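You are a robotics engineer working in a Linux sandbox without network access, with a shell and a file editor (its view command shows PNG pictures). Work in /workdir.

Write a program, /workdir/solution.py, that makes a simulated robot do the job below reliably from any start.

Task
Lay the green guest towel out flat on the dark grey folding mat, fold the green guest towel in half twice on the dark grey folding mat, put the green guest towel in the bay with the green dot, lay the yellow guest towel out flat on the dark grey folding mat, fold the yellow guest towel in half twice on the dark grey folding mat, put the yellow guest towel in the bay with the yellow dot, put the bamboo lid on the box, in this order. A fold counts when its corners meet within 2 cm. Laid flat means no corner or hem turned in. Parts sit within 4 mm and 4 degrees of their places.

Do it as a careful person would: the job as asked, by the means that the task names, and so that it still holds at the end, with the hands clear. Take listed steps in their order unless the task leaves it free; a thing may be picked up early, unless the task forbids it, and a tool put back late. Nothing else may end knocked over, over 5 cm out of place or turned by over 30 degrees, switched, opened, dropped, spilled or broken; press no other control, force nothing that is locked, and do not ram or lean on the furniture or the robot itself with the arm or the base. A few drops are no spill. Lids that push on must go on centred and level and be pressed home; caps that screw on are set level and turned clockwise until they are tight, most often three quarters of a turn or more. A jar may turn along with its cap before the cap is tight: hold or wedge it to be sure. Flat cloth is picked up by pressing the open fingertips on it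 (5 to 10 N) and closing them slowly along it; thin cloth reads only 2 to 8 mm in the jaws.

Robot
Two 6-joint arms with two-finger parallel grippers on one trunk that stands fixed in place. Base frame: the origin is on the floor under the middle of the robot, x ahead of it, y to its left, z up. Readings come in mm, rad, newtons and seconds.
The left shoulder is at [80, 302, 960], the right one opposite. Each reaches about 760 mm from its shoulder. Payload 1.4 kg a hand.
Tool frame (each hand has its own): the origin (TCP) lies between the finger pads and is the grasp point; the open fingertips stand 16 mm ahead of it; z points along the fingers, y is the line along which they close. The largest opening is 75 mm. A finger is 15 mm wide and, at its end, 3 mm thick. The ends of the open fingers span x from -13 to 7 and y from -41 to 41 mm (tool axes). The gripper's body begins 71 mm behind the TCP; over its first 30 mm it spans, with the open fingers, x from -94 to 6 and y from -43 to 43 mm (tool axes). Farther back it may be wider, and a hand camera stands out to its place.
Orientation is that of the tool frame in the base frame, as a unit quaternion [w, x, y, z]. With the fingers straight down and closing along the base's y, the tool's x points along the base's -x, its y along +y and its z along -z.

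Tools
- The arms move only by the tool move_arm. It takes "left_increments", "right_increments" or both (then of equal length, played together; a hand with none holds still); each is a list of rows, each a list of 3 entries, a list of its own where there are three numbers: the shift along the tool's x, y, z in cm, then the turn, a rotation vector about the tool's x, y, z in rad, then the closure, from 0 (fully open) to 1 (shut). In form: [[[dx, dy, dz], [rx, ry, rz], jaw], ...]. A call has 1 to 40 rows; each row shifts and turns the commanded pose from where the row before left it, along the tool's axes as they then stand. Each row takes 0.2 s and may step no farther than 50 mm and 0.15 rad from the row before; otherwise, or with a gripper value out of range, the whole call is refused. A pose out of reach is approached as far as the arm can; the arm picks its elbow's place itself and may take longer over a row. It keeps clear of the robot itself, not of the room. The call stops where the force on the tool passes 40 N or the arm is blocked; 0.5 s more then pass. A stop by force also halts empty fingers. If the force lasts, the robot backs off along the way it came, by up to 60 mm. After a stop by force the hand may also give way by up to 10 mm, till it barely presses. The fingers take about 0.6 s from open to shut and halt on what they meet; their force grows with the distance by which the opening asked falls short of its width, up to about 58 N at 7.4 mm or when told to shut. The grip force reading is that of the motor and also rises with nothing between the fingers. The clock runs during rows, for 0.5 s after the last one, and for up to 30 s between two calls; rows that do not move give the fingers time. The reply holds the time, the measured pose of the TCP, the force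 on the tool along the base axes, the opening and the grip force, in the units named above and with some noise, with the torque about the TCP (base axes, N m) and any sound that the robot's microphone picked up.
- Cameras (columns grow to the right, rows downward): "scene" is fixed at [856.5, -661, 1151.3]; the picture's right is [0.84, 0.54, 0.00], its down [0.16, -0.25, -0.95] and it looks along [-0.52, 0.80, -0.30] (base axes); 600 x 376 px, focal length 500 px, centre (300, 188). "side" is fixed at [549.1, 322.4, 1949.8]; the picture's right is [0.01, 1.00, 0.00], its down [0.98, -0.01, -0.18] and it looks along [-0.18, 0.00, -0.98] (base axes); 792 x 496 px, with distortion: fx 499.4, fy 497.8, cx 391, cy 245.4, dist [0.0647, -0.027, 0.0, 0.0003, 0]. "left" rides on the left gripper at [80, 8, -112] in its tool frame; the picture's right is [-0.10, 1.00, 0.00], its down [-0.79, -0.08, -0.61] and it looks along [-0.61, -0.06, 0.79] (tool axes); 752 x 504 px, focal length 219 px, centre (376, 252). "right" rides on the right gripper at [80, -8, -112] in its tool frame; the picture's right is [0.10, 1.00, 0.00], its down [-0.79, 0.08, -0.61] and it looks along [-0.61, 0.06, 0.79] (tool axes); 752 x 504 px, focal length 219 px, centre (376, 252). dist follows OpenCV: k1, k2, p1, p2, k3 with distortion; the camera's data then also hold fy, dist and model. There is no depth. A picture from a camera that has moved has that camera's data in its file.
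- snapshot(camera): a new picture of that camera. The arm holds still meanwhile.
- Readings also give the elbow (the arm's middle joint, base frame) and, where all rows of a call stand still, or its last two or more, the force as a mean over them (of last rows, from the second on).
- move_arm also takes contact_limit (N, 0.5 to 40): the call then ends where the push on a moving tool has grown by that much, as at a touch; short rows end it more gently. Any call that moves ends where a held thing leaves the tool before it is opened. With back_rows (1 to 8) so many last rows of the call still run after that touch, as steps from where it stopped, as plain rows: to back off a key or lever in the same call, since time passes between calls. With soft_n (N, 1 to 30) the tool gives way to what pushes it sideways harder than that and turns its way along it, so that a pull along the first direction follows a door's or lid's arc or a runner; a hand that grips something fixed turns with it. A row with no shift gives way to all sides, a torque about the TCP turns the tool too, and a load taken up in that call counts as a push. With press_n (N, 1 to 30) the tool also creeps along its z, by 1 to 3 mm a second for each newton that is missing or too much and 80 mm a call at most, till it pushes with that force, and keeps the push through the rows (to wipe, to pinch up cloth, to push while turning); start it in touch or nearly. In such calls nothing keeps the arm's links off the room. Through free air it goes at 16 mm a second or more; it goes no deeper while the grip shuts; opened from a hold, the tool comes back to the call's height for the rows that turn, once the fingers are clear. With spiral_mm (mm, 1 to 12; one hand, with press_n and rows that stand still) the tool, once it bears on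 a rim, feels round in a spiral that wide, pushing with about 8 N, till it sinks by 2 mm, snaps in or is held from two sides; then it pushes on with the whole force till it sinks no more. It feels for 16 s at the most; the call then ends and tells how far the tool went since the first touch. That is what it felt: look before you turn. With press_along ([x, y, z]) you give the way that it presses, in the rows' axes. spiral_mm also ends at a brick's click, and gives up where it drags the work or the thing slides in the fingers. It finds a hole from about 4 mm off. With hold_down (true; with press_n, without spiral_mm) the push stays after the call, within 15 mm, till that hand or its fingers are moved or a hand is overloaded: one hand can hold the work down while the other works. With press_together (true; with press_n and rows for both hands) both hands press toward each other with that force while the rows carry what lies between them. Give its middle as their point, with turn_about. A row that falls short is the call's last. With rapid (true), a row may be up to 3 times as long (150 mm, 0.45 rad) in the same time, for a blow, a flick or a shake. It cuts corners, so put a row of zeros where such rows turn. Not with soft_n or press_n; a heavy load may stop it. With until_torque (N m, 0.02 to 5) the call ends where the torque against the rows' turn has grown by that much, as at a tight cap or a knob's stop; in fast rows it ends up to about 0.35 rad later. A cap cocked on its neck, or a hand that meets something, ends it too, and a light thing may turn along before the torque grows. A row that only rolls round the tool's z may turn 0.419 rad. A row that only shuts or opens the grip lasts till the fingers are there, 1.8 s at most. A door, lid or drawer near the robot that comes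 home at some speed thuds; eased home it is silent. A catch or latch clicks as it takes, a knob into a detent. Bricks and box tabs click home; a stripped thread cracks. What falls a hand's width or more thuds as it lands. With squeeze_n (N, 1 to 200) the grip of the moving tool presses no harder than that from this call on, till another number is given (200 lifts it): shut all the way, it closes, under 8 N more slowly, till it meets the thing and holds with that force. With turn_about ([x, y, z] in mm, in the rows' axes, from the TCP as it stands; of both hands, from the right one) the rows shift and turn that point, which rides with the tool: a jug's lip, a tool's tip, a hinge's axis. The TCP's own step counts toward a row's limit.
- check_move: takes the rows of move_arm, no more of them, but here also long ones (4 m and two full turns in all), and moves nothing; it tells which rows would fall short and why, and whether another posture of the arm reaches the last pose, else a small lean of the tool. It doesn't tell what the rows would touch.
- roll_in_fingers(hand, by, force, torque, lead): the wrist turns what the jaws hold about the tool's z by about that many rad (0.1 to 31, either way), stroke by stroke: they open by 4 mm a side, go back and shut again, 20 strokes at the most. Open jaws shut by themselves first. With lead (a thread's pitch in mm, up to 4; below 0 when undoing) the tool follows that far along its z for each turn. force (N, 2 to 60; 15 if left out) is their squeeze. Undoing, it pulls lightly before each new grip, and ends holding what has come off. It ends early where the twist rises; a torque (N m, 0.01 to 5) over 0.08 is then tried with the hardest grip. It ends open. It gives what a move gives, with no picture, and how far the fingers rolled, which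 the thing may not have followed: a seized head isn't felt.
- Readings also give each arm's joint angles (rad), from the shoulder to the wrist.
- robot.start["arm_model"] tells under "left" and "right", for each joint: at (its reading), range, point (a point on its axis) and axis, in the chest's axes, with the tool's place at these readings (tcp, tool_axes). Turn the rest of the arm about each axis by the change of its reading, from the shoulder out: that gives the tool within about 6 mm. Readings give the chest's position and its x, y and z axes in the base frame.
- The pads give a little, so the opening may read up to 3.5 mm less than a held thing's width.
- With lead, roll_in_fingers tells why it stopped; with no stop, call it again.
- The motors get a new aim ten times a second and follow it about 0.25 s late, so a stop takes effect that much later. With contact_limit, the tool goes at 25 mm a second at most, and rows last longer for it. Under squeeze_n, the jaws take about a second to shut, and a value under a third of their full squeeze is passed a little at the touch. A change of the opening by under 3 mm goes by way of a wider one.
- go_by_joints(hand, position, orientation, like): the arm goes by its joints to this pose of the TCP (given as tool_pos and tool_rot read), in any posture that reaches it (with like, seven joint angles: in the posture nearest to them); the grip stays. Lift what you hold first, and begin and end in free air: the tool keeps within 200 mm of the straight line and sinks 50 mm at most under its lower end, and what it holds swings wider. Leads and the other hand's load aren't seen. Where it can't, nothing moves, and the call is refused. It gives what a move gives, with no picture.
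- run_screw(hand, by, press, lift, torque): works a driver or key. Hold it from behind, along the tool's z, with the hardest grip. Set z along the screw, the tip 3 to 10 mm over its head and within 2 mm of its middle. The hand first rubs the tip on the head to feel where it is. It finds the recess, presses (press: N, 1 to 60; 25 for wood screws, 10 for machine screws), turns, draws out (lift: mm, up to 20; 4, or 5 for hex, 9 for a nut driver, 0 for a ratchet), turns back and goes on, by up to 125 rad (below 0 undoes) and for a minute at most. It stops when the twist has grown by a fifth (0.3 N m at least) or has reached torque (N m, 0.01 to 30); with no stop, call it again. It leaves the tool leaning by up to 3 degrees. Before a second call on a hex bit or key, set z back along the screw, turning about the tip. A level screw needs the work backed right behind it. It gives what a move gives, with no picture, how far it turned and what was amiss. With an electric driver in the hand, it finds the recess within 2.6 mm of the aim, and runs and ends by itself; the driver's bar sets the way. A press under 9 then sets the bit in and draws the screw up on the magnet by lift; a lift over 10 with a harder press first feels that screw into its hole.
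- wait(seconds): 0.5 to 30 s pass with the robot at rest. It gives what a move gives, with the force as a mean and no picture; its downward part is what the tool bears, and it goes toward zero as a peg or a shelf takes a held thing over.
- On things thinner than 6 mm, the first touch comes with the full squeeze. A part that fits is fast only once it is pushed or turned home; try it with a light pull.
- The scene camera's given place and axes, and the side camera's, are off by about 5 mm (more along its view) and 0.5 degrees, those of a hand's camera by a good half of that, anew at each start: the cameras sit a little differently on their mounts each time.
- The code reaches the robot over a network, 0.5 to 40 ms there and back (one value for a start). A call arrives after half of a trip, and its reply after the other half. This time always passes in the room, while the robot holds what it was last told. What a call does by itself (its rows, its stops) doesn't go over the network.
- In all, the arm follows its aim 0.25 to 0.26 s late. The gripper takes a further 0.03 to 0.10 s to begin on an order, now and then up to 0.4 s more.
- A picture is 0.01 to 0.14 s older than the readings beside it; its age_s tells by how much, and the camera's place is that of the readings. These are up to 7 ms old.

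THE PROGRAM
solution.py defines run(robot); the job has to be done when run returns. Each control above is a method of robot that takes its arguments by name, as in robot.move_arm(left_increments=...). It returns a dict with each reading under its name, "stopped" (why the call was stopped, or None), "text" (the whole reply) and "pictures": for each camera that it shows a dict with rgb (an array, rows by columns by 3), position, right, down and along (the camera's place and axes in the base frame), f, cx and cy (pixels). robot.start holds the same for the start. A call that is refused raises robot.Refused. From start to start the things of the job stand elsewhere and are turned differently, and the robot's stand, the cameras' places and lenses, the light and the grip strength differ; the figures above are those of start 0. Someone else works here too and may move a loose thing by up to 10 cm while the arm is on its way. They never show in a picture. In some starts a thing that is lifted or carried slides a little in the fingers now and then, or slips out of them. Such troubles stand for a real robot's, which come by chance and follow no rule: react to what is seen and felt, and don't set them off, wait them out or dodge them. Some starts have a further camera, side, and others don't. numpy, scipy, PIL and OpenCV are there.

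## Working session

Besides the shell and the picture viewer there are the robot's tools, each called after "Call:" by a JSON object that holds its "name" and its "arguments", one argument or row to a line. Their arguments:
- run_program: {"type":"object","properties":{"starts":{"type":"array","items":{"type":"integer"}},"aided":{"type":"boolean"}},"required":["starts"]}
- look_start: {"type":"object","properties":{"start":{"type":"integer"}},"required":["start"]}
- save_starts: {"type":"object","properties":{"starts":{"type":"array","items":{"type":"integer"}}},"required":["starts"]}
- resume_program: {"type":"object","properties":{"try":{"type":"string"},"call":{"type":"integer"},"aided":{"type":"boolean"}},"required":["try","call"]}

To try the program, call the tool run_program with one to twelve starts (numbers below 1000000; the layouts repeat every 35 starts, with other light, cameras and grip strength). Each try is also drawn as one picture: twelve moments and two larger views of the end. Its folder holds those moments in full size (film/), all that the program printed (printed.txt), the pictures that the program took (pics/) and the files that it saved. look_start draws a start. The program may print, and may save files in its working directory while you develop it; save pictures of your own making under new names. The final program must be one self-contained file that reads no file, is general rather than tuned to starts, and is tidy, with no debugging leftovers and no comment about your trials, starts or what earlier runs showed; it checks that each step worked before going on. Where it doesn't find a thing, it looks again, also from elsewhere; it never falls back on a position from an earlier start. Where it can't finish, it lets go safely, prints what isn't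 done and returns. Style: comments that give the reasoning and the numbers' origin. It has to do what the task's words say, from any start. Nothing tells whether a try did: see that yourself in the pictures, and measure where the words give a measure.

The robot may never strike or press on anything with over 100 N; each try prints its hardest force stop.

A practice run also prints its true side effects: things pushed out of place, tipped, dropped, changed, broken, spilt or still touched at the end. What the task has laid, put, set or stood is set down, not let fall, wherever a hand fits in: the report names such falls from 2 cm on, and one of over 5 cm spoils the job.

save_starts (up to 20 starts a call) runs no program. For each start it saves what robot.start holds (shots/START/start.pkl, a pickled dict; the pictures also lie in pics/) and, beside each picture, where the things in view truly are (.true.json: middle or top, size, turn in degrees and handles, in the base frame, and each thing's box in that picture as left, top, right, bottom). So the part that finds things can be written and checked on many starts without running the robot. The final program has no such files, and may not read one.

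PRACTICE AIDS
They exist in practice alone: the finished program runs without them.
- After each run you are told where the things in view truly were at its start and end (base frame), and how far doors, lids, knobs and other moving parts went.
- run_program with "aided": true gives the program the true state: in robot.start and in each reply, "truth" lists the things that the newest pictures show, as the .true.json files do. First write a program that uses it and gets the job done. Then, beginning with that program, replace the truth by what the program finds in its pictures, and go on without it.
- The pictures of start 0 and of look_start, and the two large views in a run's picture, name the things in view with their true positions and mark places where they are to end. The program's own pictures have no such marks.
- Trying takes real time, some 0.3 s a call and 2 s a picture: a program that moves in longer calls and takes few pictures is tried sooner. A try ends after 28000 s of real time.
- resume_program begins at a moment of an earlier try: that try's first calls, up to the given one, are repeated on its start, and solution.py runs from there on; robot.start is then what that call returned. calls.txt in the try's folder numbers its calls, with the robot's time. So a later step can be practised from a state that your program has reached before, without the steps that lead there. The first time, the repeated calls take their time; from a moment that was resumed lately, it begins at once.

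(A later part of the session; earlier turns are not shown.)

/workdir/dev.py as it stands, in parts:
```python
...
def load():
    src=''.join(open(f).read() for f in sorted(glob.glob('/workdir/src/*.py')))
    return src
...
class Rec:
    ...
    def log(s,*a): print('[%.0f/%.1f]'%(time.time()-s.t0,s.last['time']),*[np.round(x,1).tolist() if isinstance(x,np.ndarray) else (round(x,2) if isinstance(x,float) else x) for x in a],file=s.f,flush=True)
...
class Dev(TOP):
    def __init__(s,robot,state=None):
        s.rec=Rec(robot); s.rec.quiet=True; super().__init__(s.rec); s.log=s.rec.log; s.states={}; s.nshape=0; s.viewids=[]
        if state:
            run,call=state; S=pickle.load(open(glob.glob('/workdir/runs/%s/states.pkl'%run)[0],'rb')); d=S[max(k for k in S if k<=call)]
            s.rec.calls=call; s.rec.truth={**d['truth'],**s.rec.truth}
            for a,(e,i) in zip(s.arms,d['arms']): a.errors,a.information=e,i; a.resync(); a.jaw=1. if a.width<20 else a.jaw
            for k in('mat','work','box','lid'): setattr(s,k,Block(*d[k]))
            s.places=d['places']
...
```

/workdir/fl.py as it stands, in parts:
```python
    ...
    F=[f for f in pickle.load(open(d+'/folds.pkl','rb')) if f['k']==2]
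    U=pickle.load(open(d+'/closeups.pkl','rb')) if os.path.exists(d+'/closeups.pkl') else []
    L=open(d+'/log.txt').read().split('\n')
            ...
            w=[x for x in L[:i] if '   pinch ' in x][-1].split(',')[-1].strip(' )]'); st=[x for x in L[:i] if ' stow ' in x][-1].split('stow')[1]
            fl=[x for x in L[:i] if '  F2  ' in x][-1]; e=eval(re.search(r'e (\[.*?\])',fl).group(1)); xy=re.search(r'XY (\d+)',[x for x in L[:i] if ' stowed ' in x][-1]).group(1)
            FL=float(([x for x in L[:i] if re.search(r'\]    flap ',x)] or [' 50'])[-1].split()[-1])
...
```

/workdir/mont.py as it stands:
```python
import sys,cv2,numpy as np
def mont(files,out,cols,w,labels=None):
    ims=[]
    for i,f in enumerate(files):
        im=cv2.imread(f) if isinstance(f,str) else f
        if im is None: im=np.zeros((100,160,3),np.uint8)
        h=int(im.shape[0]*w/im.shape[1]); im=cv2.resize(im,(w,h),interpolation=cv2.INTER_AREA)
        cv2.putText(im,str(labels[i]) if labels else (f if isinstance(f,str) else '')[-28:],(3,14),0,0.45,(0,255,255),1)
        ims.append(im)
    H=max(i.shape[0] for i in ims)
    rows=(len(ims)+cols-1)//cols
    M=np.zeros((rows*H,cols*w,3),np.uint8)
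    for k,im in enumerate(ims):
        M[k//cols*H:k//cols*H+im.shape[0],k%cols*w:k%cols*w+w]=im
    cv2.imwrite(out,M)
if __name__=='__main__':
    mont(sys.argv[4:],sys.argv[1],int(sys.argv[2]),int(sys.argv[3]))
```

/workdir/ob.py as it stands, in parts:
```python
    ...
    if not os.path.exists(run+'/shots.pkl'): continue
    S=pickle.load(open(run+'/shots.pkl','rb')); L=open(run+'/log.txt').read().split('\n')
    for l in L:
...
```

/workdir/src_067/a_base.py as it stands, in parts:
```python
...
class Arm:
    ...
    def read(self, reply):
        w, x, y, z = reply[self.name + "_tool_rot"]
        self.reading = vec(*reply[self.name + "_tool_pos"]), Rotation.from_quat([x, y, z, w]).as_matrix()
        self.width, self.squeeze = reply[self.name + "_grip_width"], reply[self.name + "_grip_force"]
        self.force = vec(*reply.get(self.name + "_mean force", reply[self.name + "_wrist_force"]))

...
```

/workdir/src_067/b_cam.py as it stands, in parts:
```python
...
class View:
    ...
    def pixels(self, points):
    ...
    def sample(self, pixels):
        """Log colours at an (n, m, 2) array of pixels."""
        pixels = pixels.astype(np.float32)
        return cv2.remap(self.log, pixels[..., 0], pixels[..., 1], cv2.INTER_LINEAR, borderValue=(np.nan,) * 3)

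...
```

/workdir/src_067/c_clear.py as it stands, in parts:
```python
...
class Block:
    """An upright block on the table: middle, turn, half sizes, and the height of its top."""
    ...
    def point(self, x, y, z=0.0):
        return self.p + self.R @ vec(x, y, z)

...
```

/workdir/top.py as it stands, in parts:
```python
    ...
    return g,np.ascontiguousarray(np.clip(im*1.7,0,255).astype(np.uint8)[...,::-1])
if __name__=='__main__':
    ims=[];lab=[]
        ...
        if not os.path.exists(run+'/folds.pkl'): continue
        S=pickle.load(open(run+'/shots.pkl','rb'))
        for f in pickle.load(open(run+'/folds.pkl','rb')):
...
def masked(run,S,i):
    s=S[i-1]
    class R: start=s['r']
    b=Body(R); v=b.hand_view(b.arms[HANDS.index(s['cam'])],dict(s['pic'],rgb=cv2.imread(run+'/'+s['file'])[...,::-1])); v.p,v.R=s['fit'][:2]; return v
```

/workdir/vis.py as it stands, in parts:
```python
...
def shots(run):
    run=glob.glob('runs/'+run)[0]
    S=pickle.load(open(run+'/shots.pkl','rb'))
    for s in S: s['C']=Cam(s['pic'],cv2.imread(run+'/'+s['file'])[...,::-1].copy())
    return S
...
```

View /workdir/view/a.png

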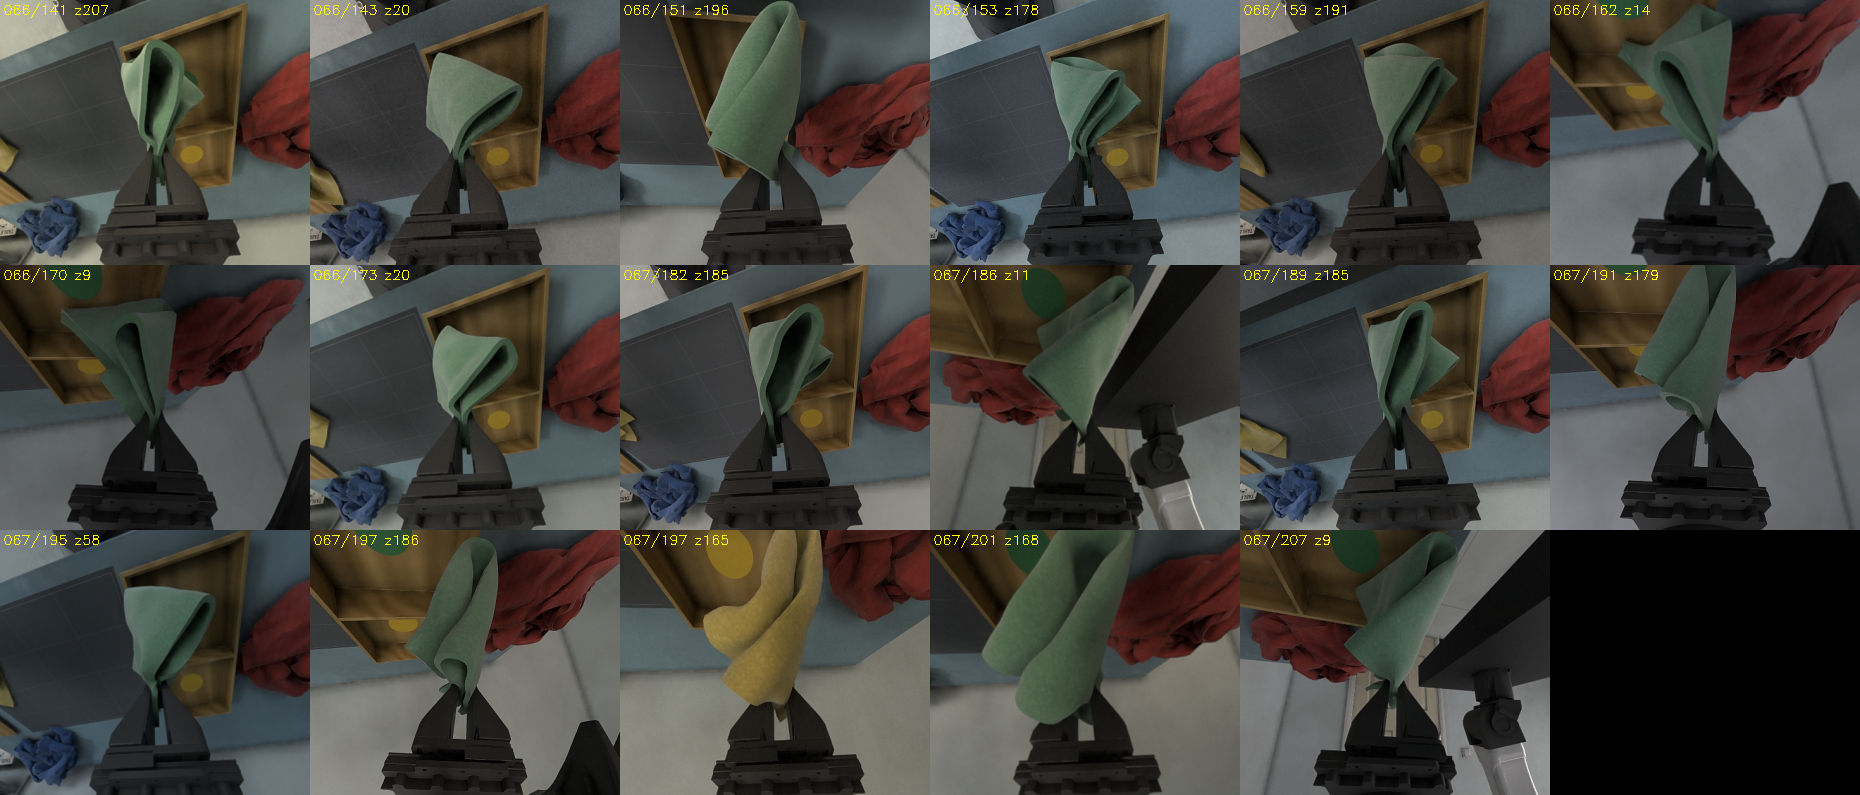

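```bash
cd /workdir && cat src/c_clear.py | sed -n 1,330p; grep -n "def \|^class " src/a_base.py src/b_cam.py src/e_cloth.py
```

```text
# ---------------------------------------------------------------------------------------------
# Clearance
# ---------------------------------------------------------------------------------------------

BEAM_FRONT, BEAM_END, BEAM_TOP = 178.0, 430.0, 866.0       # the robot's own beam with its margin, as check_move reports it


class Block:
    """An upright block on the table: middle, turn, half sizes, and the height of its top."""

    def __init__(self, middle, yaw, half, top):
        self.p, self.yaw, self.R, self.half, self.top = at(middle, TABLE), yaw, rot(UP * yaw), vec(*half), top

    def local(self, points):
        return (points - self.p) @ self.R

    def point(self, x, y, z=0.0):
        return self.p + self.R @ vec(x, y, z)

    def covers(self, points, margin=0.0):
        return (np.abs(self.local(points)[..., :2]) <= self.half + margin).all(-1)

    def corners(self):
        return np.array([self.point(*(self.half * (x, y)), z) for x in (-1, 1) for y in (-1, 1) for z in (0, self.top - TABLE)])

    def gap(self, points):
        """Distance from the nearest of the points; negative inside."""
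        over = np.c_[np.abs(self.local(points)[:, :2]) - self.half, points[:, 2] - self.top]
        return float((np.linalg.norm(np.maximum(over, 0), axis=1) + np.minimum(over.max(1), 0)).min())


def hand_points(p, R, width):
    """Points on the outside of the fingers, the gripper's body and the camera."""
    t = np.linspace(0, 1, 7)[:, None]
    wedge = np.vstack([(1 - t) * (x0, 3, 16) + t * (x1, 24, -60) for x0, x1 in ((7, 7), (-3, -44), (-13, -94))])
    wedge[:, 1] += width / 2
    camera = Arm.CAMERA + vec((20, 0, 0), (0, 25, 0), (0, -25, 0), (-35, 0, 0))
    return np.vstack([wedge, wedge * (1, -1, 1), camera]) @ R.T + p


def camera_height(p, R):
    """Over the table; the camera's housing reaches some 20 mm round its middle."""
    return (p + R @ Arm.CAMERA)[2] - 20 - TABLE


def arm_balls(arm, p, R):
    """The hand, wrist and forearm as a row of balls: their middles and radii."""
    elbow, hinge, wrist = arm.chain(p, R)[0][2:5]
    hand = vec((-3, 0, 0), (-20, 0, -35), (-15, 20, -75), (-15, -20, -75), (-68, 20, -75), (-68, -20, -75),
               (-44, 0, -125), (30, 0, -112), Arm.CAMERA) @ R.T + p
    forearm = [hinge + (elbow - hinge) * t for t in (0, 0.3, 0.6)]
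    return np.vstack([hand, wrist, forearm]), vec(25, 38, 44, 44, 44, 44, 38, 15, 29, 48, 50, 42, 42)


def arms_gap(first, second):
    """Free distance between two sets of balls."""
    return float((np.linalg.norm(first[0][:, None] - second[0], axis=2) - first[1][:, None] - second[1]).min())


def clears_beam(p, R, width):
    points = hand_points(p, R, width)
    return not ((points[:, 0] < BEAM_FRONT) & (np.abs(points[:, 1]) < BEAM_END) & (points[:, 2] < BEAM_TOP)).any()


def touching(spot, R, height=0.0):
    """The TCP's place when the fingertips are this high over a spot of the table."""
    return at(spot, TABLE + height) - R[:, 2] * TIP


def can_stand(arm, p, R, blocks, width, push=0.0):
    """Whether the hand reaches this pose and the one 25 mm over it, clear of the beam and the blocks."""
    error = arm.tool_error(p, R)
    return (all(arm.chain(*nudged(p + UP * rise, R, -error))[2] > 0.1 for rise in (0, 25))
            and all(block.gap(hand_points(p, R, width)) > 4 for block in blocks)
            and clears_beam(*arm.command_for(p, R, push), width))


def level_lean(arm, spot, yaw, blocks, width, lean=0.0, height=0.0):
    """The lean, as near to the given one as can be, with which both fingertips stand on a spot; else None.

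    The hand leans about its closing line only, which keeps the tips level. Past 0.75 rad the camera would
    come down on the table.
    """
    leans = sorted(np.arange(-0.45, 0.76, 0.075), key=lambda angle: abs(angle - lean))
    for angle in leans:
        R = facing(yaw, angle)
        p = touching(spot, R, height)
        if arm.chain(p, R)[2] > 0 and can_stand(arm, p, R, blocks, width, PINCH_PUSH):
            return angle
    return None


# ---------------------------------------------------------------------------------------------
# Moving
# ---------------------------------------------------------------------------------------------

class Way:
    """A waypoint. What is left out stays as it was; width is the opening in mm, push in N."""

    def __init__(self, p=None, R=None, width=None, push=None):
        self.p, self.R, self.width, self.push = p, R, width, push

    def after(self, last):
        return Way(*(old if new is None else new for new, old in zip(vars(self).values(), vars(last).values())))

    def toward(self, end, t):
        return Way(self.p + (end.p - self.p) * t, self.R @ rot(rotvec(self.R.T @ end.R) * t),
                   self.width + (end.width - self.width) * t, self.push + (end.push - self.push) * t)


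def commands_along(arm, path):
    """The commands that take an arm along a path of true poses, the first of which is its present one."""
    return [Way(*arm.command, path[0].width, 0)] + [Way(*arm.command_for(way.p, way.R, way.push), way.width, 0)
                                                    for way in path[1:]]


def row(here, there):
    """The row of move_arm that leads from one command to the next."""
    return [(here.R.T @ (there.p - here.p) / 10).tolist(), rotvec(here.R.T @ there.R).tolist(),
            float(np.clip(1 - there.width / OPEN, 0, 1))]


class Body:
    """Moves both arms along waypoints given as true poses, and takes their pictures."""

    blocks = ()

    def __init__(self, robot):
        self.robot = robot
        self.reply = robot.start
        self.left, self.right = self.arms = [Arm(name, robot.start) for name in HANDS]

    def other(self, arm):
        return self.right if arm is self.left else self.left

    def plan(self, ways, step=45.0, rows=1):
        """One pose per row for each arm; each leg takes at least so many rows (0.2 s each) of at most step mm."""
        ways = {arm: way if isinstance(way, list) else [way] for arm, way in ways.items()}
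        paths = {arm: [Way(*arm.goal, OPEN * (1 - arm.jaw), arm.push)] for arm in ways}
        for leg in range(max(map(len, ways.values()))):
            ends = {arm: (way[leg] if leg < len(way) else Way()).after(paths[arm][-1]) for arm, way in ways.items()}
            count = int(np.ceil(max(max(rows, np.linalg.norm(end.p - paths[arm][-1].p) / step,
                                        np.linalg.norm(rotvec(paths[arm][-1].R.T @ end.R)) / max(0.135, step / 333))
                                    for arm, end in ends.items())))
            for arm, end in ends.items():
                paths[arm] += [paths[arm][-1].toward(end, (k + 1) / count) for k in range(count)]
        for arm, path in paths.items():
            for way in path[1:]:
                way.R = arm.leaned(way.p, way.R, room=0.05)
            gaps = [min([camera_height(way.p, way.R)] + [block.gap(hand_points(way.p, way.R, way.width))
                                                         for block in self.blocks]) for way in path]
            if min(gaps[1:]) < min(0, gaps[0] - 1):
                raise Trouble(f"the {arm.name} hand would hit something")
        gaps = [arms_gap(*(arm_balls(arm, paths[arm][k].p, paths[arm][k].R) if arm in paths else arm_balls(arm, *arm.goal)
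                           for arm in self.arms)) for k in range(len(next(iter(paths.values()))))]
        if min(gaps[1:]) < min(-4, gaps[0] - 3):
            raise Trouble("the arms would meet")
        return paths

    def allows(self, ways):
        """Whether these waypoints keep clear of the things on the table and, as the robot says, of the robot."""
        try:
            self.plan(ways)
            rows = {}
            for arm, path in self.plan(ways, step=150).items():
                path = commands_along(arm, path)
                rows[arm.name + "_increments"] = [row(a, b) for a, b in zip(path, path[1:])]
            return "would fall short" not in self.robot.check_move(**rows)["text"]
        except (Trouble, self.robot.Refused):
            return False

    def move(self, ways, step=45.0, rows=1, rest=0, **options):
        """ways: {arm: Way or list of Ways}, played together; rest rows follow for the arms to come to a stand."""
        paths = self.plan(ways, step, rows)
        for arm, path in paths.items():
            if np.linalg.norm(path[-1].p - path[0].p) > 100:
                arm.trim = np.zeros(6)
        self.play({arm: commands_along(arm, path) for arm, path in paths.items()}, rest, options)
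        for arm, path in paths.items():
            arm.goal, arm.push = (path[-1].p, path[-1].R), path[-1].push

    def settle(self, arms, tolerance=1.5):
        """Friction leaves a hand up to a centimetre off its goal: add what is missing to the command."""
        for _ in range(5):
            misses = {arm: np.r_[arm.goal[0] - arm.pose[0], rotvec(arm.goal[1] @ arm.pose[1].T)] for arm in arms}
            misses = {arm: miss for arm, miss in misses.items()
                      if np.linalg.norm(miss[:3]) > tolerance or np.linalg.norm(miss[3:]) > 0.015 * tolerance}
            if not misses:
                return
            for arm, miss in misses.items():
                arm.trim = np.clip(arm.trim + miss, *np.outer((-1, 1), (30, 30, 30, 0.1, 0.1, 0.1)))
            self.move({arm: Way() for arm in misses})

    def play(self, commands, rest, options):
        """Send commanded poses as rows, split where they exceed a row's 50 mm or 0.15 rad."""
        rows = {arm: [] for arm in commands}
        for k in range(1, len(next(iter(commands.values())))):
            legs = {arm: path[k - 1:k + 1] for arm, path in commands.items()}
            parts = int(np.ceil(max(max(np.linalg.norm(b.p - a.p) / 49.5, np.linalg.norm(rotvec(a.R.T @ b.R)) / 0.148, 1)
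                                    for a, b in legs.values())))
            for arm, (a, b) in legs.items():
                rows[arm] += [row(a.toward(b, part / parts), a.toward(b, (part + 1) / parts)) for part in range(parts)]
        for arm in rows:
            rows[arm] += [[[0, 0, 0], [0, 0, 0], rows[arm][-1][2]]] * rest
        for first in range(0, len(next(iter(rows.values()))), 40):
            self.call("move_arm", **{arm.name + "_increments": r[first:first + 40] for arm, r in rows.items()}, **options)
            for arm in rows:
                arm.jaw = rows[arm][first:first + 40][-1][2]
            why = self.reply["stopped"] or ("as far as the arm can" in self.reply["text"] and "out of reach")
            if why:
                self.call("move_arm", **{arm.name + "_increments": [[[0, 0, 0], [0, 0, 0], arm.jaw]] * 2 for arm in rows})
                for arm in rows:
                    arm.resync()
                raise Trouble(f"a move ended early: {why}")
        for arm, path in commands.items():
            arm.command = path[-1].p, path[-1].R

    def call(self, control, **arguments):
        try:
            self.reply = getattr(self.robot, control)(**arguments)
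        except self.robot.Refused as refusal:
            raise Trouble(f"refused: {refusal}") from None
        for arm in self.arms:
            arm.read(self.reply)

    def hand_view(self, arm, picture=None):
        """A picture of the arm's camera, with its own hand and the other arm blanked."""
        view = View(picture or self.robot.snapshot(camera=arm.name)["pictures"][arm.name])
        other = self.other(arm)
        corners = np.vstack([np.eye(3), -np.eye(3)]) * 1.4
        view.hide(hand_hulls(*arm.reading, arm.width) + hand_hulls(*other.reading, other.width)
                  + [middle + radius * corners for middle, radius in zip(*arm_balls(other, *other.reading))])
        return view
src/a_base.py:37:class Trouble(Exception):
src/a_base.py:41:class Slip(Trouble):
src/a_base.py:45:class Lost(Trouble):
src/a_base.py:49:class Snag(Trouble):
src/a_base.py:52:    def __init__(self, arm):
src/a_base.py:57:class Uneven(Trouble):
src/a_base.py:60:    def __init__(self, apart, grips):
src/a_base.py:65:def vec(*values):
src/a_base.py:69:def at(point, z):
src/a_base.py:74:def unit(v):
src/a_base.py:78:def dist(a, b):
src/a_base.py:83:def bearing(v):
src/a_base.py:87:def heading(angle):
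src/a_base.py:91:def wrap(angle, period=2 * np.pi):
src/a_base.py:95:def rot(rotvec):
src/a_base.py:99:def rotvec(matrix):
src/a_base.py:103:def facing(yaw, lean=0.0):
src/a_base.py:108:def tipped(R, toward, angle):
src/a_base.py:113:def nudged(p, R, change):
src/a_base.py:122:class Arm:
src/a_base.py:137:    def __init__(self, name, reply):
src/a_base.py:147:    def read(self, reply):
src/a_base.py:153:    def resync(self):
src/a_base.py:160:    def chain(self, p, R):
src/a_base.py:186:    def jacobian(self, p, R):
src/a_base.py:190:    def error_terms(self, p, R):
src/a_base.py:203:    def tool_error(self, p, R):
src/a_base.py:207:    def pose(self):
src/a_base.py:212:    def tip(self):
src/a_base.py:217:    def give(self):
src/a_base.py:221:    def as_read(self, p, R):
src/a_base.py:226:    def learn(self, terms, change, information):
src/a_base.py:233:    def outward(self, p):
src/a_base.py:236:    def leaned(self, p, R, room=0.1):
src/a_base.py:245:    def nearer(self, p, lean):
src/a_base.py:252:    def downward(self, p, yaw=None, lean=0.0):
src/a_base.py:256:    def command_for(self, p, R, push):
src/b_cam.py:7:class View:
src/b_cam.py:11:    def __init__(self, picture):
src/b_cam.py:19:    def pixels(self, points):
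src/b_cam.py:28:    def sample(self, pixels):
src/b_cam.py:33:    def moved(self, change, pivot):
src/b_cam.py:40:    def hide(self, hulls):
src/b_cam.py:49:    def without(self, blocks):
src/b_cam.py:56:def hand_hulls(p, R, width):
src/b_cam.py:64:def ramp(values, low, high):
src/b_cam.py:69:def tints(colours):
src/b_cam.py:75:def bamboo(colours):
src/b_cam.py:80:def green(colours):
src/b_cam.py:85:class Outline:
src/b_cam.py:88:    def __init__(self, lines):
src/b_cam.py:96:    def placed(self, p, R):
src/b_cam.py:102:def rectangle(half_x, half_y, z, kind):
src/b_cam.py:114:def edge_strength(profiles, kinds):
src/b_cam.py:116:    def shifted(k):
src/b_cam.py:119:    def light(k):
src/b_cam.py:135:def edge_search(view, outline, pivot, reach):
src/b_cam.py:155:def align(view, outline, pivot, expected, covariance):
src/b_cam.py:195:def placed_view(arm, view, mat):
src/e_cloth.py:10:def line_through(points):
src/e_cloth.py:17:def crossing(first, second):
src/e_cloth.py:22:class Corner:
src/e_cloth.py:25:    def __init__(self, shape, index, reach):
src/e_cloth.py:44:class Shape:
src/e_cloth.py:47:    def __init__(self, grid, cover, light):
src/e_cloth.py:75:    def at(self, index):
src/e_cloth.py:78:    def turning(self, reach):
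src/e_cloth.py:83:    def square(self):
src/e_cloth.py:93:    def side(self, yaw):
src/e_cloth.py:103:    def rectangle(self, yaw):
src/e_cloth.py:111:    def hem(self, corner, way):
src/e_cloth.py:119:    def folded(self):
src/e_cloth.py:125:def cloth(colours, colour):
src/e_cloth.py:130:def cloth_tint(colours, colour, boxed=True):
src/e_cloth.py:137:def at_fingertip(arm, view, second, colour):
src/e_cloth.py:147:def towel_shape(views, colour, area, blocks, height=5.0):
src/e_cloth.py:164:class Closeup:
src/e_cloth.py:170:    def __init__(self, view, colour, origin, hems, end, boxed):
src/e_cloth.py:187:    def read(self, image, points):
src/e_cloth.py:190:    def top_edge(self, axis, other):
src/e_cloth.py:205:    def tips(self):
src/e_cloth.py:220:    def corners(self, drop):
src/e_cloth.py:230:def farthest(points):
```

```bash
cd /workdir && cat > bv.py <<'E'
import sys,glob,pickle,re
from dev import *
from top import masked
from mont import mont
def cases(pres):
  for run in sorted(sum((glob.glob('runs/'+p+'*') for p in pres),[])):
    if not os.path.exists(run+'/shots.pkl'): continue
    S=pickle.load(open(run+'/shots.pkl','rb')); St=pickle.load(open(run+'/states.pkl','rb')); L=open(run+'/log.txt').read().split('\n')
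    U=pickle.load(open(run+'/closeups.pkl','rb')) if os.path.exists(run+'/closeups.pkl') else []
    for i,l in enumerate(L):
        if 'STOWED' in l:
            c=int(re.search(r'#(\d+)',l)[1]); xy=int(re.search(r'XY (\d+)',L[i-1])[1]); top=int(re.search(r'top (\d+)',L[i-1])[1])
            u=[u for u in U if u['call']>c and u['boxed']]
            if not u: continue
            u=u[0]; ids=[k+1 for k,s in enumerate(S) if c<s['call']<=u['call']+4]
            box=Block(*St[min([k for k in St if k>c]or[max(St)])]['box'])
            yield run,S,ids,u,box,xy,top
if __name__=='__main__':
  ims=[];lab=[]
  for run,S,ids,u,box,xy,top in cases(sys.argv[2:]):
    if xy<33 and sys.argv[1]=='bad' or xy>=33 and sys.argv[1]=='good': continue
    o=at(box.point(-BAY if u['colour']=='green' else BAY,0),TABLE+35); st=np.arange(-110,110,0.8)
    for k in ids[:3]:
        v=masked(run,S,k); col=v.sample(v.pixels(o+st[:,None,None]*u['N']+st[:,None]*u['E'])); im=np.exp(np.nan_to_num(col))-4
        ims.append(np.ascontiguousarray(np.clip(im*190/np.percentile(im[...,1],90),0,255).astype(np.uint8)[...,::-1])); lab.append('%s %d t%d v%d'%(run[5:].replace('_start','/'),xy,top,k-ids[0]))
  mont(ims,'view/a.png',7,270,lab)
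E
python bv.py bad 064 065 066 067
```

```text
(no output)
```

View /workdir/view/a.png

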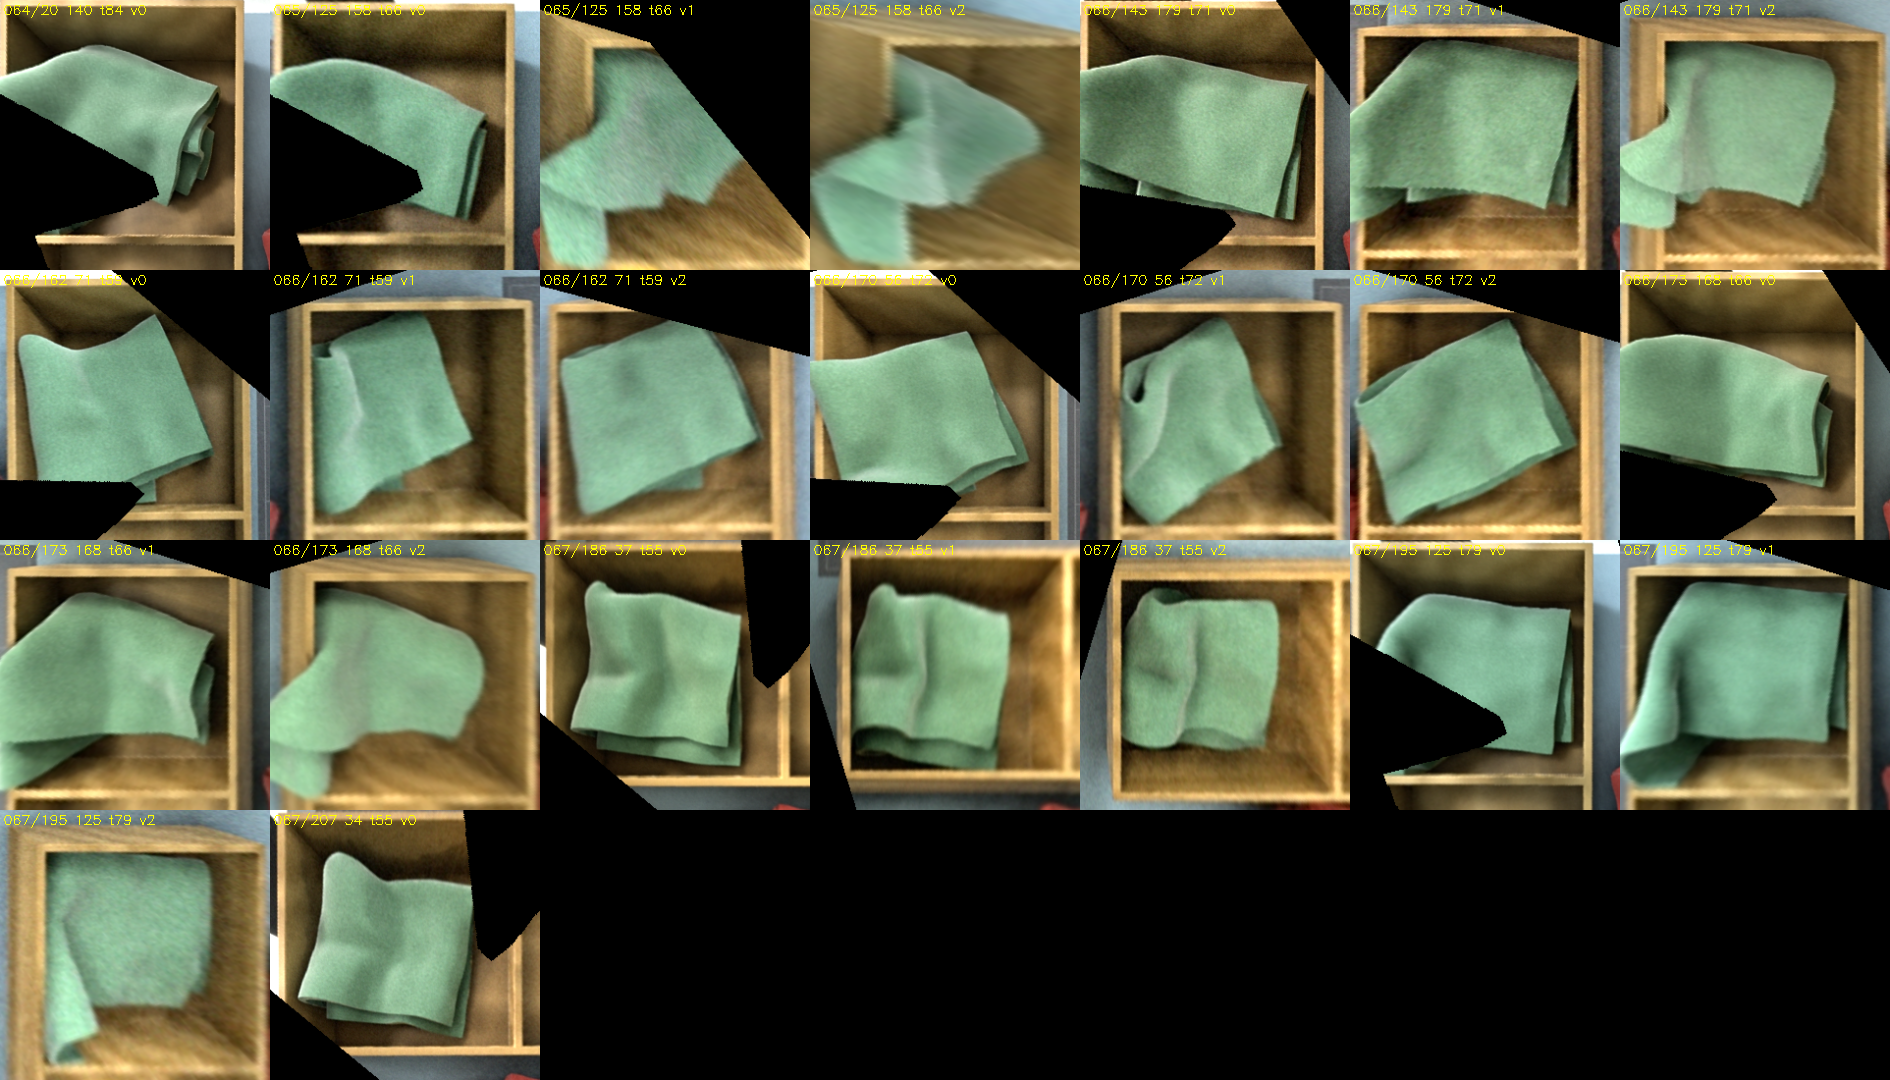

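```bash
cd /workdir && sed -n 120,275p src/a_base.py; sed -n 1,84p src/b_cam.py; sed -n 124,235p src/e_cloth.py
```

```text
# ---------------------------------------------------------------------------------------------

class Arm:
    """One arm: its reach, what it was last told, and how far its readings are from the truth.

    Link lengths and joint ranges are those of robot.start["arm_model"].
    """

    UPPER, FORE, FORE_RISE, WRIST = 264.0, 252.2, 0.240, 74.0
    WRIST_TO_TCP = vec(44.0, 0, 166.3)
    CAMERA = vec(80.0, 0, -112.0)
    STIFFNESS = vec(80, 80, 80, 10, 10, 10) * 1000.0      # N mm per rad, from pressing on the table
    # Spread of the unknown errors: joint zeros, sag under the arm's weight, the arm's foot (which also
    # takes up the error of the first estimate of the mat), and the camera's mount.
    SPREAD = np.r_[[0.02, 0.03, 0.03, 0.04, 0.04, 0.04], [0.002, 0.002, 0.01, 0.01],
                   [12, 12, 4, 0.008, 0.008, 0.025], [2.5, 2.5, 2.5, 0.004, 0.004, 0.004]]

    def __init__(self, name, reply):
        self.name = name
        self.side = 1 if name == "left" else -1
        self.foot = vec(60, 300 * self.side, 919)
        self.information = np.diag(self.SPREAD ** -2)
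        self.errors = np.zeros(len(self.SPREAD))
        self.read(reply)
        self.jaw = 1 - self.width / OPEN
        self.resync()

    def read(self, reply):
        w, x, y, z = reply[self.name + "_tool_rot"]
        self.reading = vec(*reply[self.name + "_tool_pos"]), Rotation.from_quat([x, y, z, w]).as_matrix()
        self.width, self.squeeze = reply[self.name + "_grip_width"], reply[self.name + "_grip_force"]
        self.force = vec(*reply.get(self.name + "_mean force", reply[self.name + "_wrist_force"]))

    def resync(self):
        """Take the measured pose as the commanded one, as the robot does after a stop."""
        self.command = self.reading
        self.goal = self.pose
        self.push = 0.0
        self.trim = np.zeros(6)         # added to the commands to make up for the joints' friction

    def chain(self, p, R):
        """Joint points, joint axes, and the room (rad) left to the nearest joint limit; negative if out of reach."""
        wrist = p - R @ self.WRIST_TO_TCP
        out = unit(at(wrist - self.foot, 0))
        across = vec(-out[1], out[0], 0)
        z = R[:, 2]
        pitch = np.arctan2(-z[2], z @ out)
        ahead = out * np.cos(pitch) - UP * np.sin(pitch)
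        over = out * np.sin(pitch) + UP * np.cos(pitch)
        shoulder = at(self.foot, 960) + 20 * out
        hinge = wrist - self.WRIST * ahead
        span = hinge - shoulder
        length = np.linalg.norm(span)
        cos_bend = (length ** 2 - self.UPPER ** 2 - self.FORE ** 2) / (2 * self.UPPER * self.FORE)
        bend = np.arccos(np.clip(cos_bend, -1, 1))
        lean = np.arctan2(span @ out, span[2]) - np.arctan2(self.FORE * np.sin(bend),
                                                            self.UPPER + self.FORE * np.cos(bend))
        elbow = shoulder + self.UPPER * (out * np.sin(lean) + UP * np.cos(lean))
        flex = pitch - (lean + bend + self.FORE_RISE - np.pi / 2)
        roll = np.arctan2(R[:, 1] @ over, -R[:, 0] @ over)
        # The elbow is kept 0.3 rad short of straight, where the arm could no longer follow.
        room = min(bend - 0.3 - 4 * max(cos_bend - 1, 0), 2.8 - bend, 1.536 - abs(flex), 2.059 - abs(roll),
                   2.059 - lean, 1.536 - abs(np.arcsin(np.clip(z @ across, -1, 1))))
        points = np.array([self.foot, shoulder, elbow, hinge, wrist, wrist])
        return points, np.array([UP, across, across, across, over, z]), room

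    def jacobian(self, p, R):
        points, axes, _ = self.chain(p, R)
        return np.vstack([np.cross(axes, p - points).T, axes.T]), points, axes

    def error_terms(self, p, R):
        """How each unknown error moves the tool (all but the last six) and its camera (all of them)."""
        J, points, axes = self.jacobian(p, R)
        # Rough link masses (kg): they only give the sag its shape, its size is fitted.
        centres = np.array([points[1:3].mean(0), points[2:4].mean(0), points[3], (points[5] + p) / 2])
        weights = -9.81e-3 * np.outer([1.3, 1.0, 0.85, 0.7], UP)
        load = [np.cross(centres[j - 1:] - points[j], weights[j - 1:]).sum(0) @ axes[j] for j in range(1, 5)]
        foot = np.eye(6)
        foot[:3, 3:] = np.cross(np.eye(3), p - self.foot).T
        mount = np.kron(np.eye(2), R)
        mount[:3, 3:] = np.cross(R @ self.CAMERA, R.T).T
        return np.hstack([J, J[:, 1:5] * load, foot, mount])

    def tool_error(self, p, R):
        return self.error_terms(p, R)[:, :-6] @ self.errors[:-6]

    @property
    def pose(self):
        """Where the tool truly is."""
        return nudged(*self.reading, self.tool_error(*self.reading))

    @property
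    def tip(self):
        """The point between the fingertips."""
        p, R = self.pose
        return p + TIP * R[:, 2]

    def give(self):
        """By how many mm the hand gives way for each newton that pushes it up."""
        return float((self.jacobian(*self.reading)[0][2] ** 2 / self.STIFFNESS).sum())

    def as_read(self, p, R):
        """What the readings say when the tool truly is at this pose."""
        rough = nudged(p, R, -self.tool_error(p, R))
        return nudged(p, R, -self.tool_error(*rough))

    def learn(self, terms, change, information):
        """Kalman update with one measured error of the camera's pose."""
        weight = np.linalg.inv(np.linalg.inv(information) + np.diag(vec(0.6, 0.6, 0.6, 0.002, 0.002, 0.002) ** 2))
        self.information = self.information + terms.T @ weight @ terms
        self.errors = self.errors + np.linalg.solve(self.information,
                                                    terms.T @ weight @ (change - terms @ self.errors))

    def outward(self, p):
        return bearing(p[:2] - self.foot[:2])

    def leaned(self, p, R, room=0.1):
        """R, leaned outward (or a little inward) no more than it takes to reach p."""
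        error = self.tool_error(p, R)
        for angle in sorted(np.arange(-16, 57) * 0.025, key=abs):
            leaning = tipped(R, heading(self.outward(p)), angle)
            if self.chain(*nudged(p, leaning, -error))[2] >= room:
                return leaning
        raise Trouble(f"the {self.name} hand cannot reach {np.round(p)}")

    def nearer(self, p, lean):
        """p, drawn toward the shoulder until the hand reaches it with no more than this lean."""
        R = facing(self.outward(p), lean)
        while self.chain(p, R)[2] < 0.15 and dist(p, self.foot) > 300:
            p = p - 10 * heading(self.outward(p))
        return p

    def downward(self, p, yaw=None, lean=0.0):
        """facing(yaw, lean), by default away from the shoulder, and leaned further if p is out of reach."""
        return self.leaned(p, facing(self.outward(p) if yaw is None else yaw, lean))

    def command_for(self, p, R, push):
        """The command that brings the tool to this pose and has it bear down there with push (N)."""
        p, R = nudged(*self.as_read(p, R), self.trim)
        if push:
            J = self.jacobian(p, R)[0]
            p, R = nudged(p, R, J @ (-push * J[2] / self.STIFFNESS))
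        return p, R


# ---------------------------------------------------------------------------------------------
# Pictures
# ---------------------------------------------------------------------------------------------

class View:
    """A picture and the camera that took it. log holds the logarithm of the colours: ratios of
    colours, which shading leaves alone, are differences there. Pixels hidden by the hand are NaN."""

    def __init__(self, picture):
        self.p = vec(*picture["position"])
        self.R = Rotation.from_matrix(np.array([picture["right"], picture["down"], picture["along"]]).T).as_matrix()
        self.focal = vec(picture["f"], picture.get("fy", picture["f"]))
        self.centre = vec(picture["cx"], picture["cy"]) - 0.5
        self.distortion = picture.get("dist")
        self.log = np.log(np.asarray(picture["rgb"], np.float32)[..., :3] + 4)

    def pixels(self, points):
        c = (points - self.p) @ self.R
        u = c[..., :2] / np.maximum(c[..., 2:], 1e-3)
        if self.distortion is not None:
            k1, k2, _, _, k3 = self.distortion        # the tangential terms stay below a tenth of a pixel
            r = np.minimum((u * u).sum(-1, keepdims=True), 1.5)
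            u = u * (1 + r * (k1 + r * (k2 + r * k3)))
        return np.clip(u * self.focal + self.centre, -9000, 9000)

    def sample(self, pixels):
        """Log colours at an (n, m, 2) array of pixels."""
        pixels = pixels.astype(np.float32)
        return cv2.remap(self.log, pixels[..., 0], pixels[..., 1], cv2.INTER_LINEAR, borderValue=(np.nan,) * 3)

    def moved(self, change, pivot):
        """The same picture with the camera shifted, and turned about pivot."""
        other = copy.copy(self)
        turn = rot(change[3:])
        other.p, other.R = pivot + turn @ (self.p - pivot) + change[:3], turn @ self.R
        return other

    def hide(self, hulls):
        """Blank the convex bodies with these corner points."""
        mask = np.zeros(self.log.shape[:2], np.uint8)
        for points in hulls:
            points = points[(points - self.p) @ self.R[:, 2] > 5]
            if len(points) > 2:
                cv2.fillConvexPoly(mask, cv2.convexHull(self.pixels(points).astype(np.int32)), 1)
        self.log[cv2.dilate(mask, np.ones((9, 9), np.uint8)) > 0] = np.nan

    def without(self, blocks):
        other = copy.copy(self)
        other.log = self.log.copy()
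        other.hide([block.corners() for block in blocks])
        return other


def hand_hulls(p, R, width):
    """Corner points of the two wedge-shaped fingers and of the gripper's body."""
    wedge = vec((7, -1, 18), (-13, -1, 18), (7, 5, 18), (-13, 5, 18), (8, -1, -71), (8, 26, -60),
                (8, 26, -75), (-94, 26, -60), (-94, -1, -60)) + (0, width / 2, 0)
    body = vec(*[(x, y, z) for x in (8, -94) for y in (-46, 46) for z in (-62, -135)])
    return [points @ R.T + p for points in (wedge, wedge * (1, -1, 1), body)]


def ramp(values, low, high):
    """0 up to low, 1 from high on; low may be the greater."""
    return np.clip((values - low) / (high - low), 0, 1)


def tints(colours):
    """Lightness, and how much greener and bluer than red. Against the mat, the table is (0.5, 0.13, 0.16),
    the green towel (0, 0.22, 0), the yellow one (0.25, -0.17, -0.77) and bamboo (0.4, -0.23, -0.7)."""
    return colours.mean(-1), colours[..., 1] - colours[..., 0], colours[..., 2] - colours[..., 0]


def bamboo(colours):
    """1 for bamboo (and the yellow towel), 0 for grey, blue, green and red."""
    return ramp(colours[..., 1] - colours[..., 2], 0.03, 0.45) * ramp(tints(colours)[1], 0.2, 0.05)


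def green(colours):
    _, greener, bluer = tints(colours)
    return ramp(np.minimum(greener + 0.09, greener - bluer), 0.02, 0.21)       # sheen takes 0.1 off the green



def cloth(colours, colour):
    """1 for the towel of that colour (for yellow, bamboo too), 0 for the mat and the table."""
    return green(colours) if colour == "green" else ramp(colours[..., 1] - colours[..., 2], 0.1, 0.6)


def cloth_tint(colours, colour, boxed=True):
    """Higher for the towel than for the box or, if it is not boxed, the mat.
    Bamboo is redder than the yellow towel, whose shaded layers are redder too but also less blue."""
    _, greener, bluer = tints(colours)
    return np.minimum(greener, greener - bluer) if colour == "green" else greener - 0.25 * bluer if boxed else -bluer


def at_fingertip(arm, view, second, colour):
    """Whether the towel's colour shows below either fingertip, while a second view shows none on the table behind."""
    p, R = arm.pose
    tips = vec((0, arm.width / 2, TIP), (0, -arm.width / 2, TIP)) @ R.T + p
    near = tips[:, None] - vec(*itertools.product((-12, 0, 12), (-12, 0, 12), (15, 25, 35, 45, 60, 80)))
    behind = view.p + (near - view.p) * (view.p[2] - TABLE) / np.maximum(view.p[2] - near[..., 2:], 1)
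    own, other = (cloth(v.sample(v.pixels(points)), colour) for v, points in ((view, near), (second, behind)))
    return bool(((own > 0.5) & (other < 0.3)).mean(1).max() > 0.3)


def towel_shape(views, colour, area, blocks, height=5.0):
    """The outline of the towel of that colour within an area of the table. What lies higher seems to shift from
    view to view, so only what all views take for towel counts."""
    grid = Map(Block(area.p, area.yaw, area.half, TABLE + height), 1.25)
    covers, lights = [], []
    for view in views:
        colours = grid.colours(view.without(blocks))
        light, greener, bluer = tints(colours)
        grey = (np.abs(greener - 0.03) < 0.1) & (np.abs(bluer - 0.05) < 0.15) & (light < np.nanmedian(light) + 0.1)
        if grey.sum() > 2000:
            colours = colours - np.median(colours[grey], 0)       # the mat sets the white balance
        covers.append(cloth(colours, colour))
        lights.append(colours.mean(2))
    seen = np.maximum(np.isfinite(lights).sum(0), 1)
    return Shape(grid, np.fmin.reduce(covers), np.nansum(lights, 0) / seen)


class Closeup:
    """The open corner of a folded towel in one picture, from about above it. The origin is where the top layer's
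    corner is expected; the coordinates (mm) run toward the hems and toward the open end."""

    STEPS = np.arange(-100, 45, 0.5)

    def __init__(self, view, colour, origin, hems, end, boxed):
        self.view, self.origin, self.axes = view, origin, np.array([hems, end])
        colours = view.sample(view.pixels(origin + self.STEPS[:, None, None] * hems + self.STEPS[:, None] * end))
        self.seen = np.isfinite(colours[..., 0])
        middle = np.ix_(*[np.abs(self.STEPS + 42) < 15] * 2)
        beyond = self.seen & (np.abs(np.maximum.outer(self.STEPS, self.STEPS) - 19) < 5)
        if not (self.seen[middle].any() and beyond.any()):
            raise Trouble("the towel's corner is hidden")
        colours = np.nan_to_num(colours - np.nanmedian(colours[middle], (0, 1)))
        self.light = cv2.GaussianBlur(colours.mean(2), (0, 0), 1.2)
        tint = cloth_tint(cv2.GaussianBlur(colours, (0, 0), 1.8), colour, boxed)
        cover = tint > (0.5 if boxed else 0.65) * np.median(tint[beyond])
        labels = ndimage.label(ndimage.binary_opening(cover & self.seen, iterations=3))[0]
        self.mask = ndimage.binary_fill_holes(labels == np.bincount(labels[middle].ravel(), minlength=2)[1:].argmax() + 1)
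        if self.mask[middle].sum() < 0.5 * self.seen[middle].sum() or self.mask[beyond].mean() > 0.5:
            raise Trouble("the folded towel is not where it was laid")

    def read(self, image, points):
        return ndimage.map_coordinates(np.float32(image), np.moveaxis((points - self.STEPS[0]) * 2, -1, 0), order=1, mode="nearest")

    def top_edge(self, axis, other):
        """Where on that axis the innermost line lies across which it gets darker outward. The top layer's edge makes
        a step of 0.2 or more within 2 mm; wrinkles and grain stay under 0.085. The lines tried are 26 mm long and end
        4 mm short of a place on the other axis."""
        offsets, slopes, along = np.arange(-55, 35, 0.5), np.linspace(-0.5, 0.5, 21), np.linspace(-13, 13, 24)
        across = offsets[:, None, None] + slopes[:, None] * along
        points = np.stack(np.broadcast_arrays(across, along + other - 17)[::1 - 2 * axis], -1)
        light = self.read(np.where(self.mask, self.light, self.light - 0.3), points)
        strength = np.percentile(ndimage.maximum_filter1d(light[:-4] - light[4:], 3, axis=0), 30, axis=2)
        best = strength.max(1)
        clear = np.flatnonzero((best > 0.085) & (best == ndimage.maximum_filter1d(best, 5)))
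        if not len(clear):
            raise Trouble("the towel's top layer cannot be made out")
        return offsets[clear[0]] + 17 * slopes[strength[clear[0]].argmax()]

    def tips(self):
        """The points at which the outline juts out toward the hems and the end."""
        contour = max(cv2.findContours(np.uint8(self.mask), cv2.RETR_EXTERNAL, cv2.CHAIN_APPROX_NONE)[0], key=len)
        points = ndimage.gaussian_filter1d(contour[:, 0, ::-1] / 2 + self.STEPS[0], 1.5, axis=0, mode="wrap")
        sides = [np.roll(points, way, 0) - points for way in (-10, 10)]
        jut = -sum(side / np.maximum(np.linalg.norm(side, axis=1, keepdims=True), 0.1) for side in sides)
        sharp = np.linalg.norm(jut, axis=1)         # 1.4 at a right angle
        outward = ((self.read(ndimage.minimum_filter(self.seen, 15), points) > 0.9) & (self.read(self.mask, points - 2 * jut) > 0.5)
                   & (jut.sum(1) > 1.1 * sharp) & (sharp > 0.4) & (points > -70).all(1))
        if not outward.any():
            raise Trouble("the towel's corner cannot be made out")
        outmost = points[outward][points[outward].sum(1).argmax()]
        near = outward & (np.linalg.norm(points - outmost, axis=1) < 65) & (sharp > 0.65)
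        return [outmost, *points[near & (sharp == ndimage.maximum_filter1d(sharp, 11, mode="wrap"))]]

    def corners(self, drop):
        """The top layer's corner, and those that show of the layers that lie by about drop below it."""
        top = vec(0, -25)
        for axis in (0, 1, 0, 1):
            top[axis] = self.top_edge(axis, top[1 - axis])
        lower, eye = np.array(self.tips()), self.view.p - self.origin
        lower = lower + (lower - self.axes @ eye) * drop / eye[2]
        return self.origin + np.vstack([top, lower]) @ self.axes


def farthest(points):
    return max(dist(a, b) for a in points for b in points)
```

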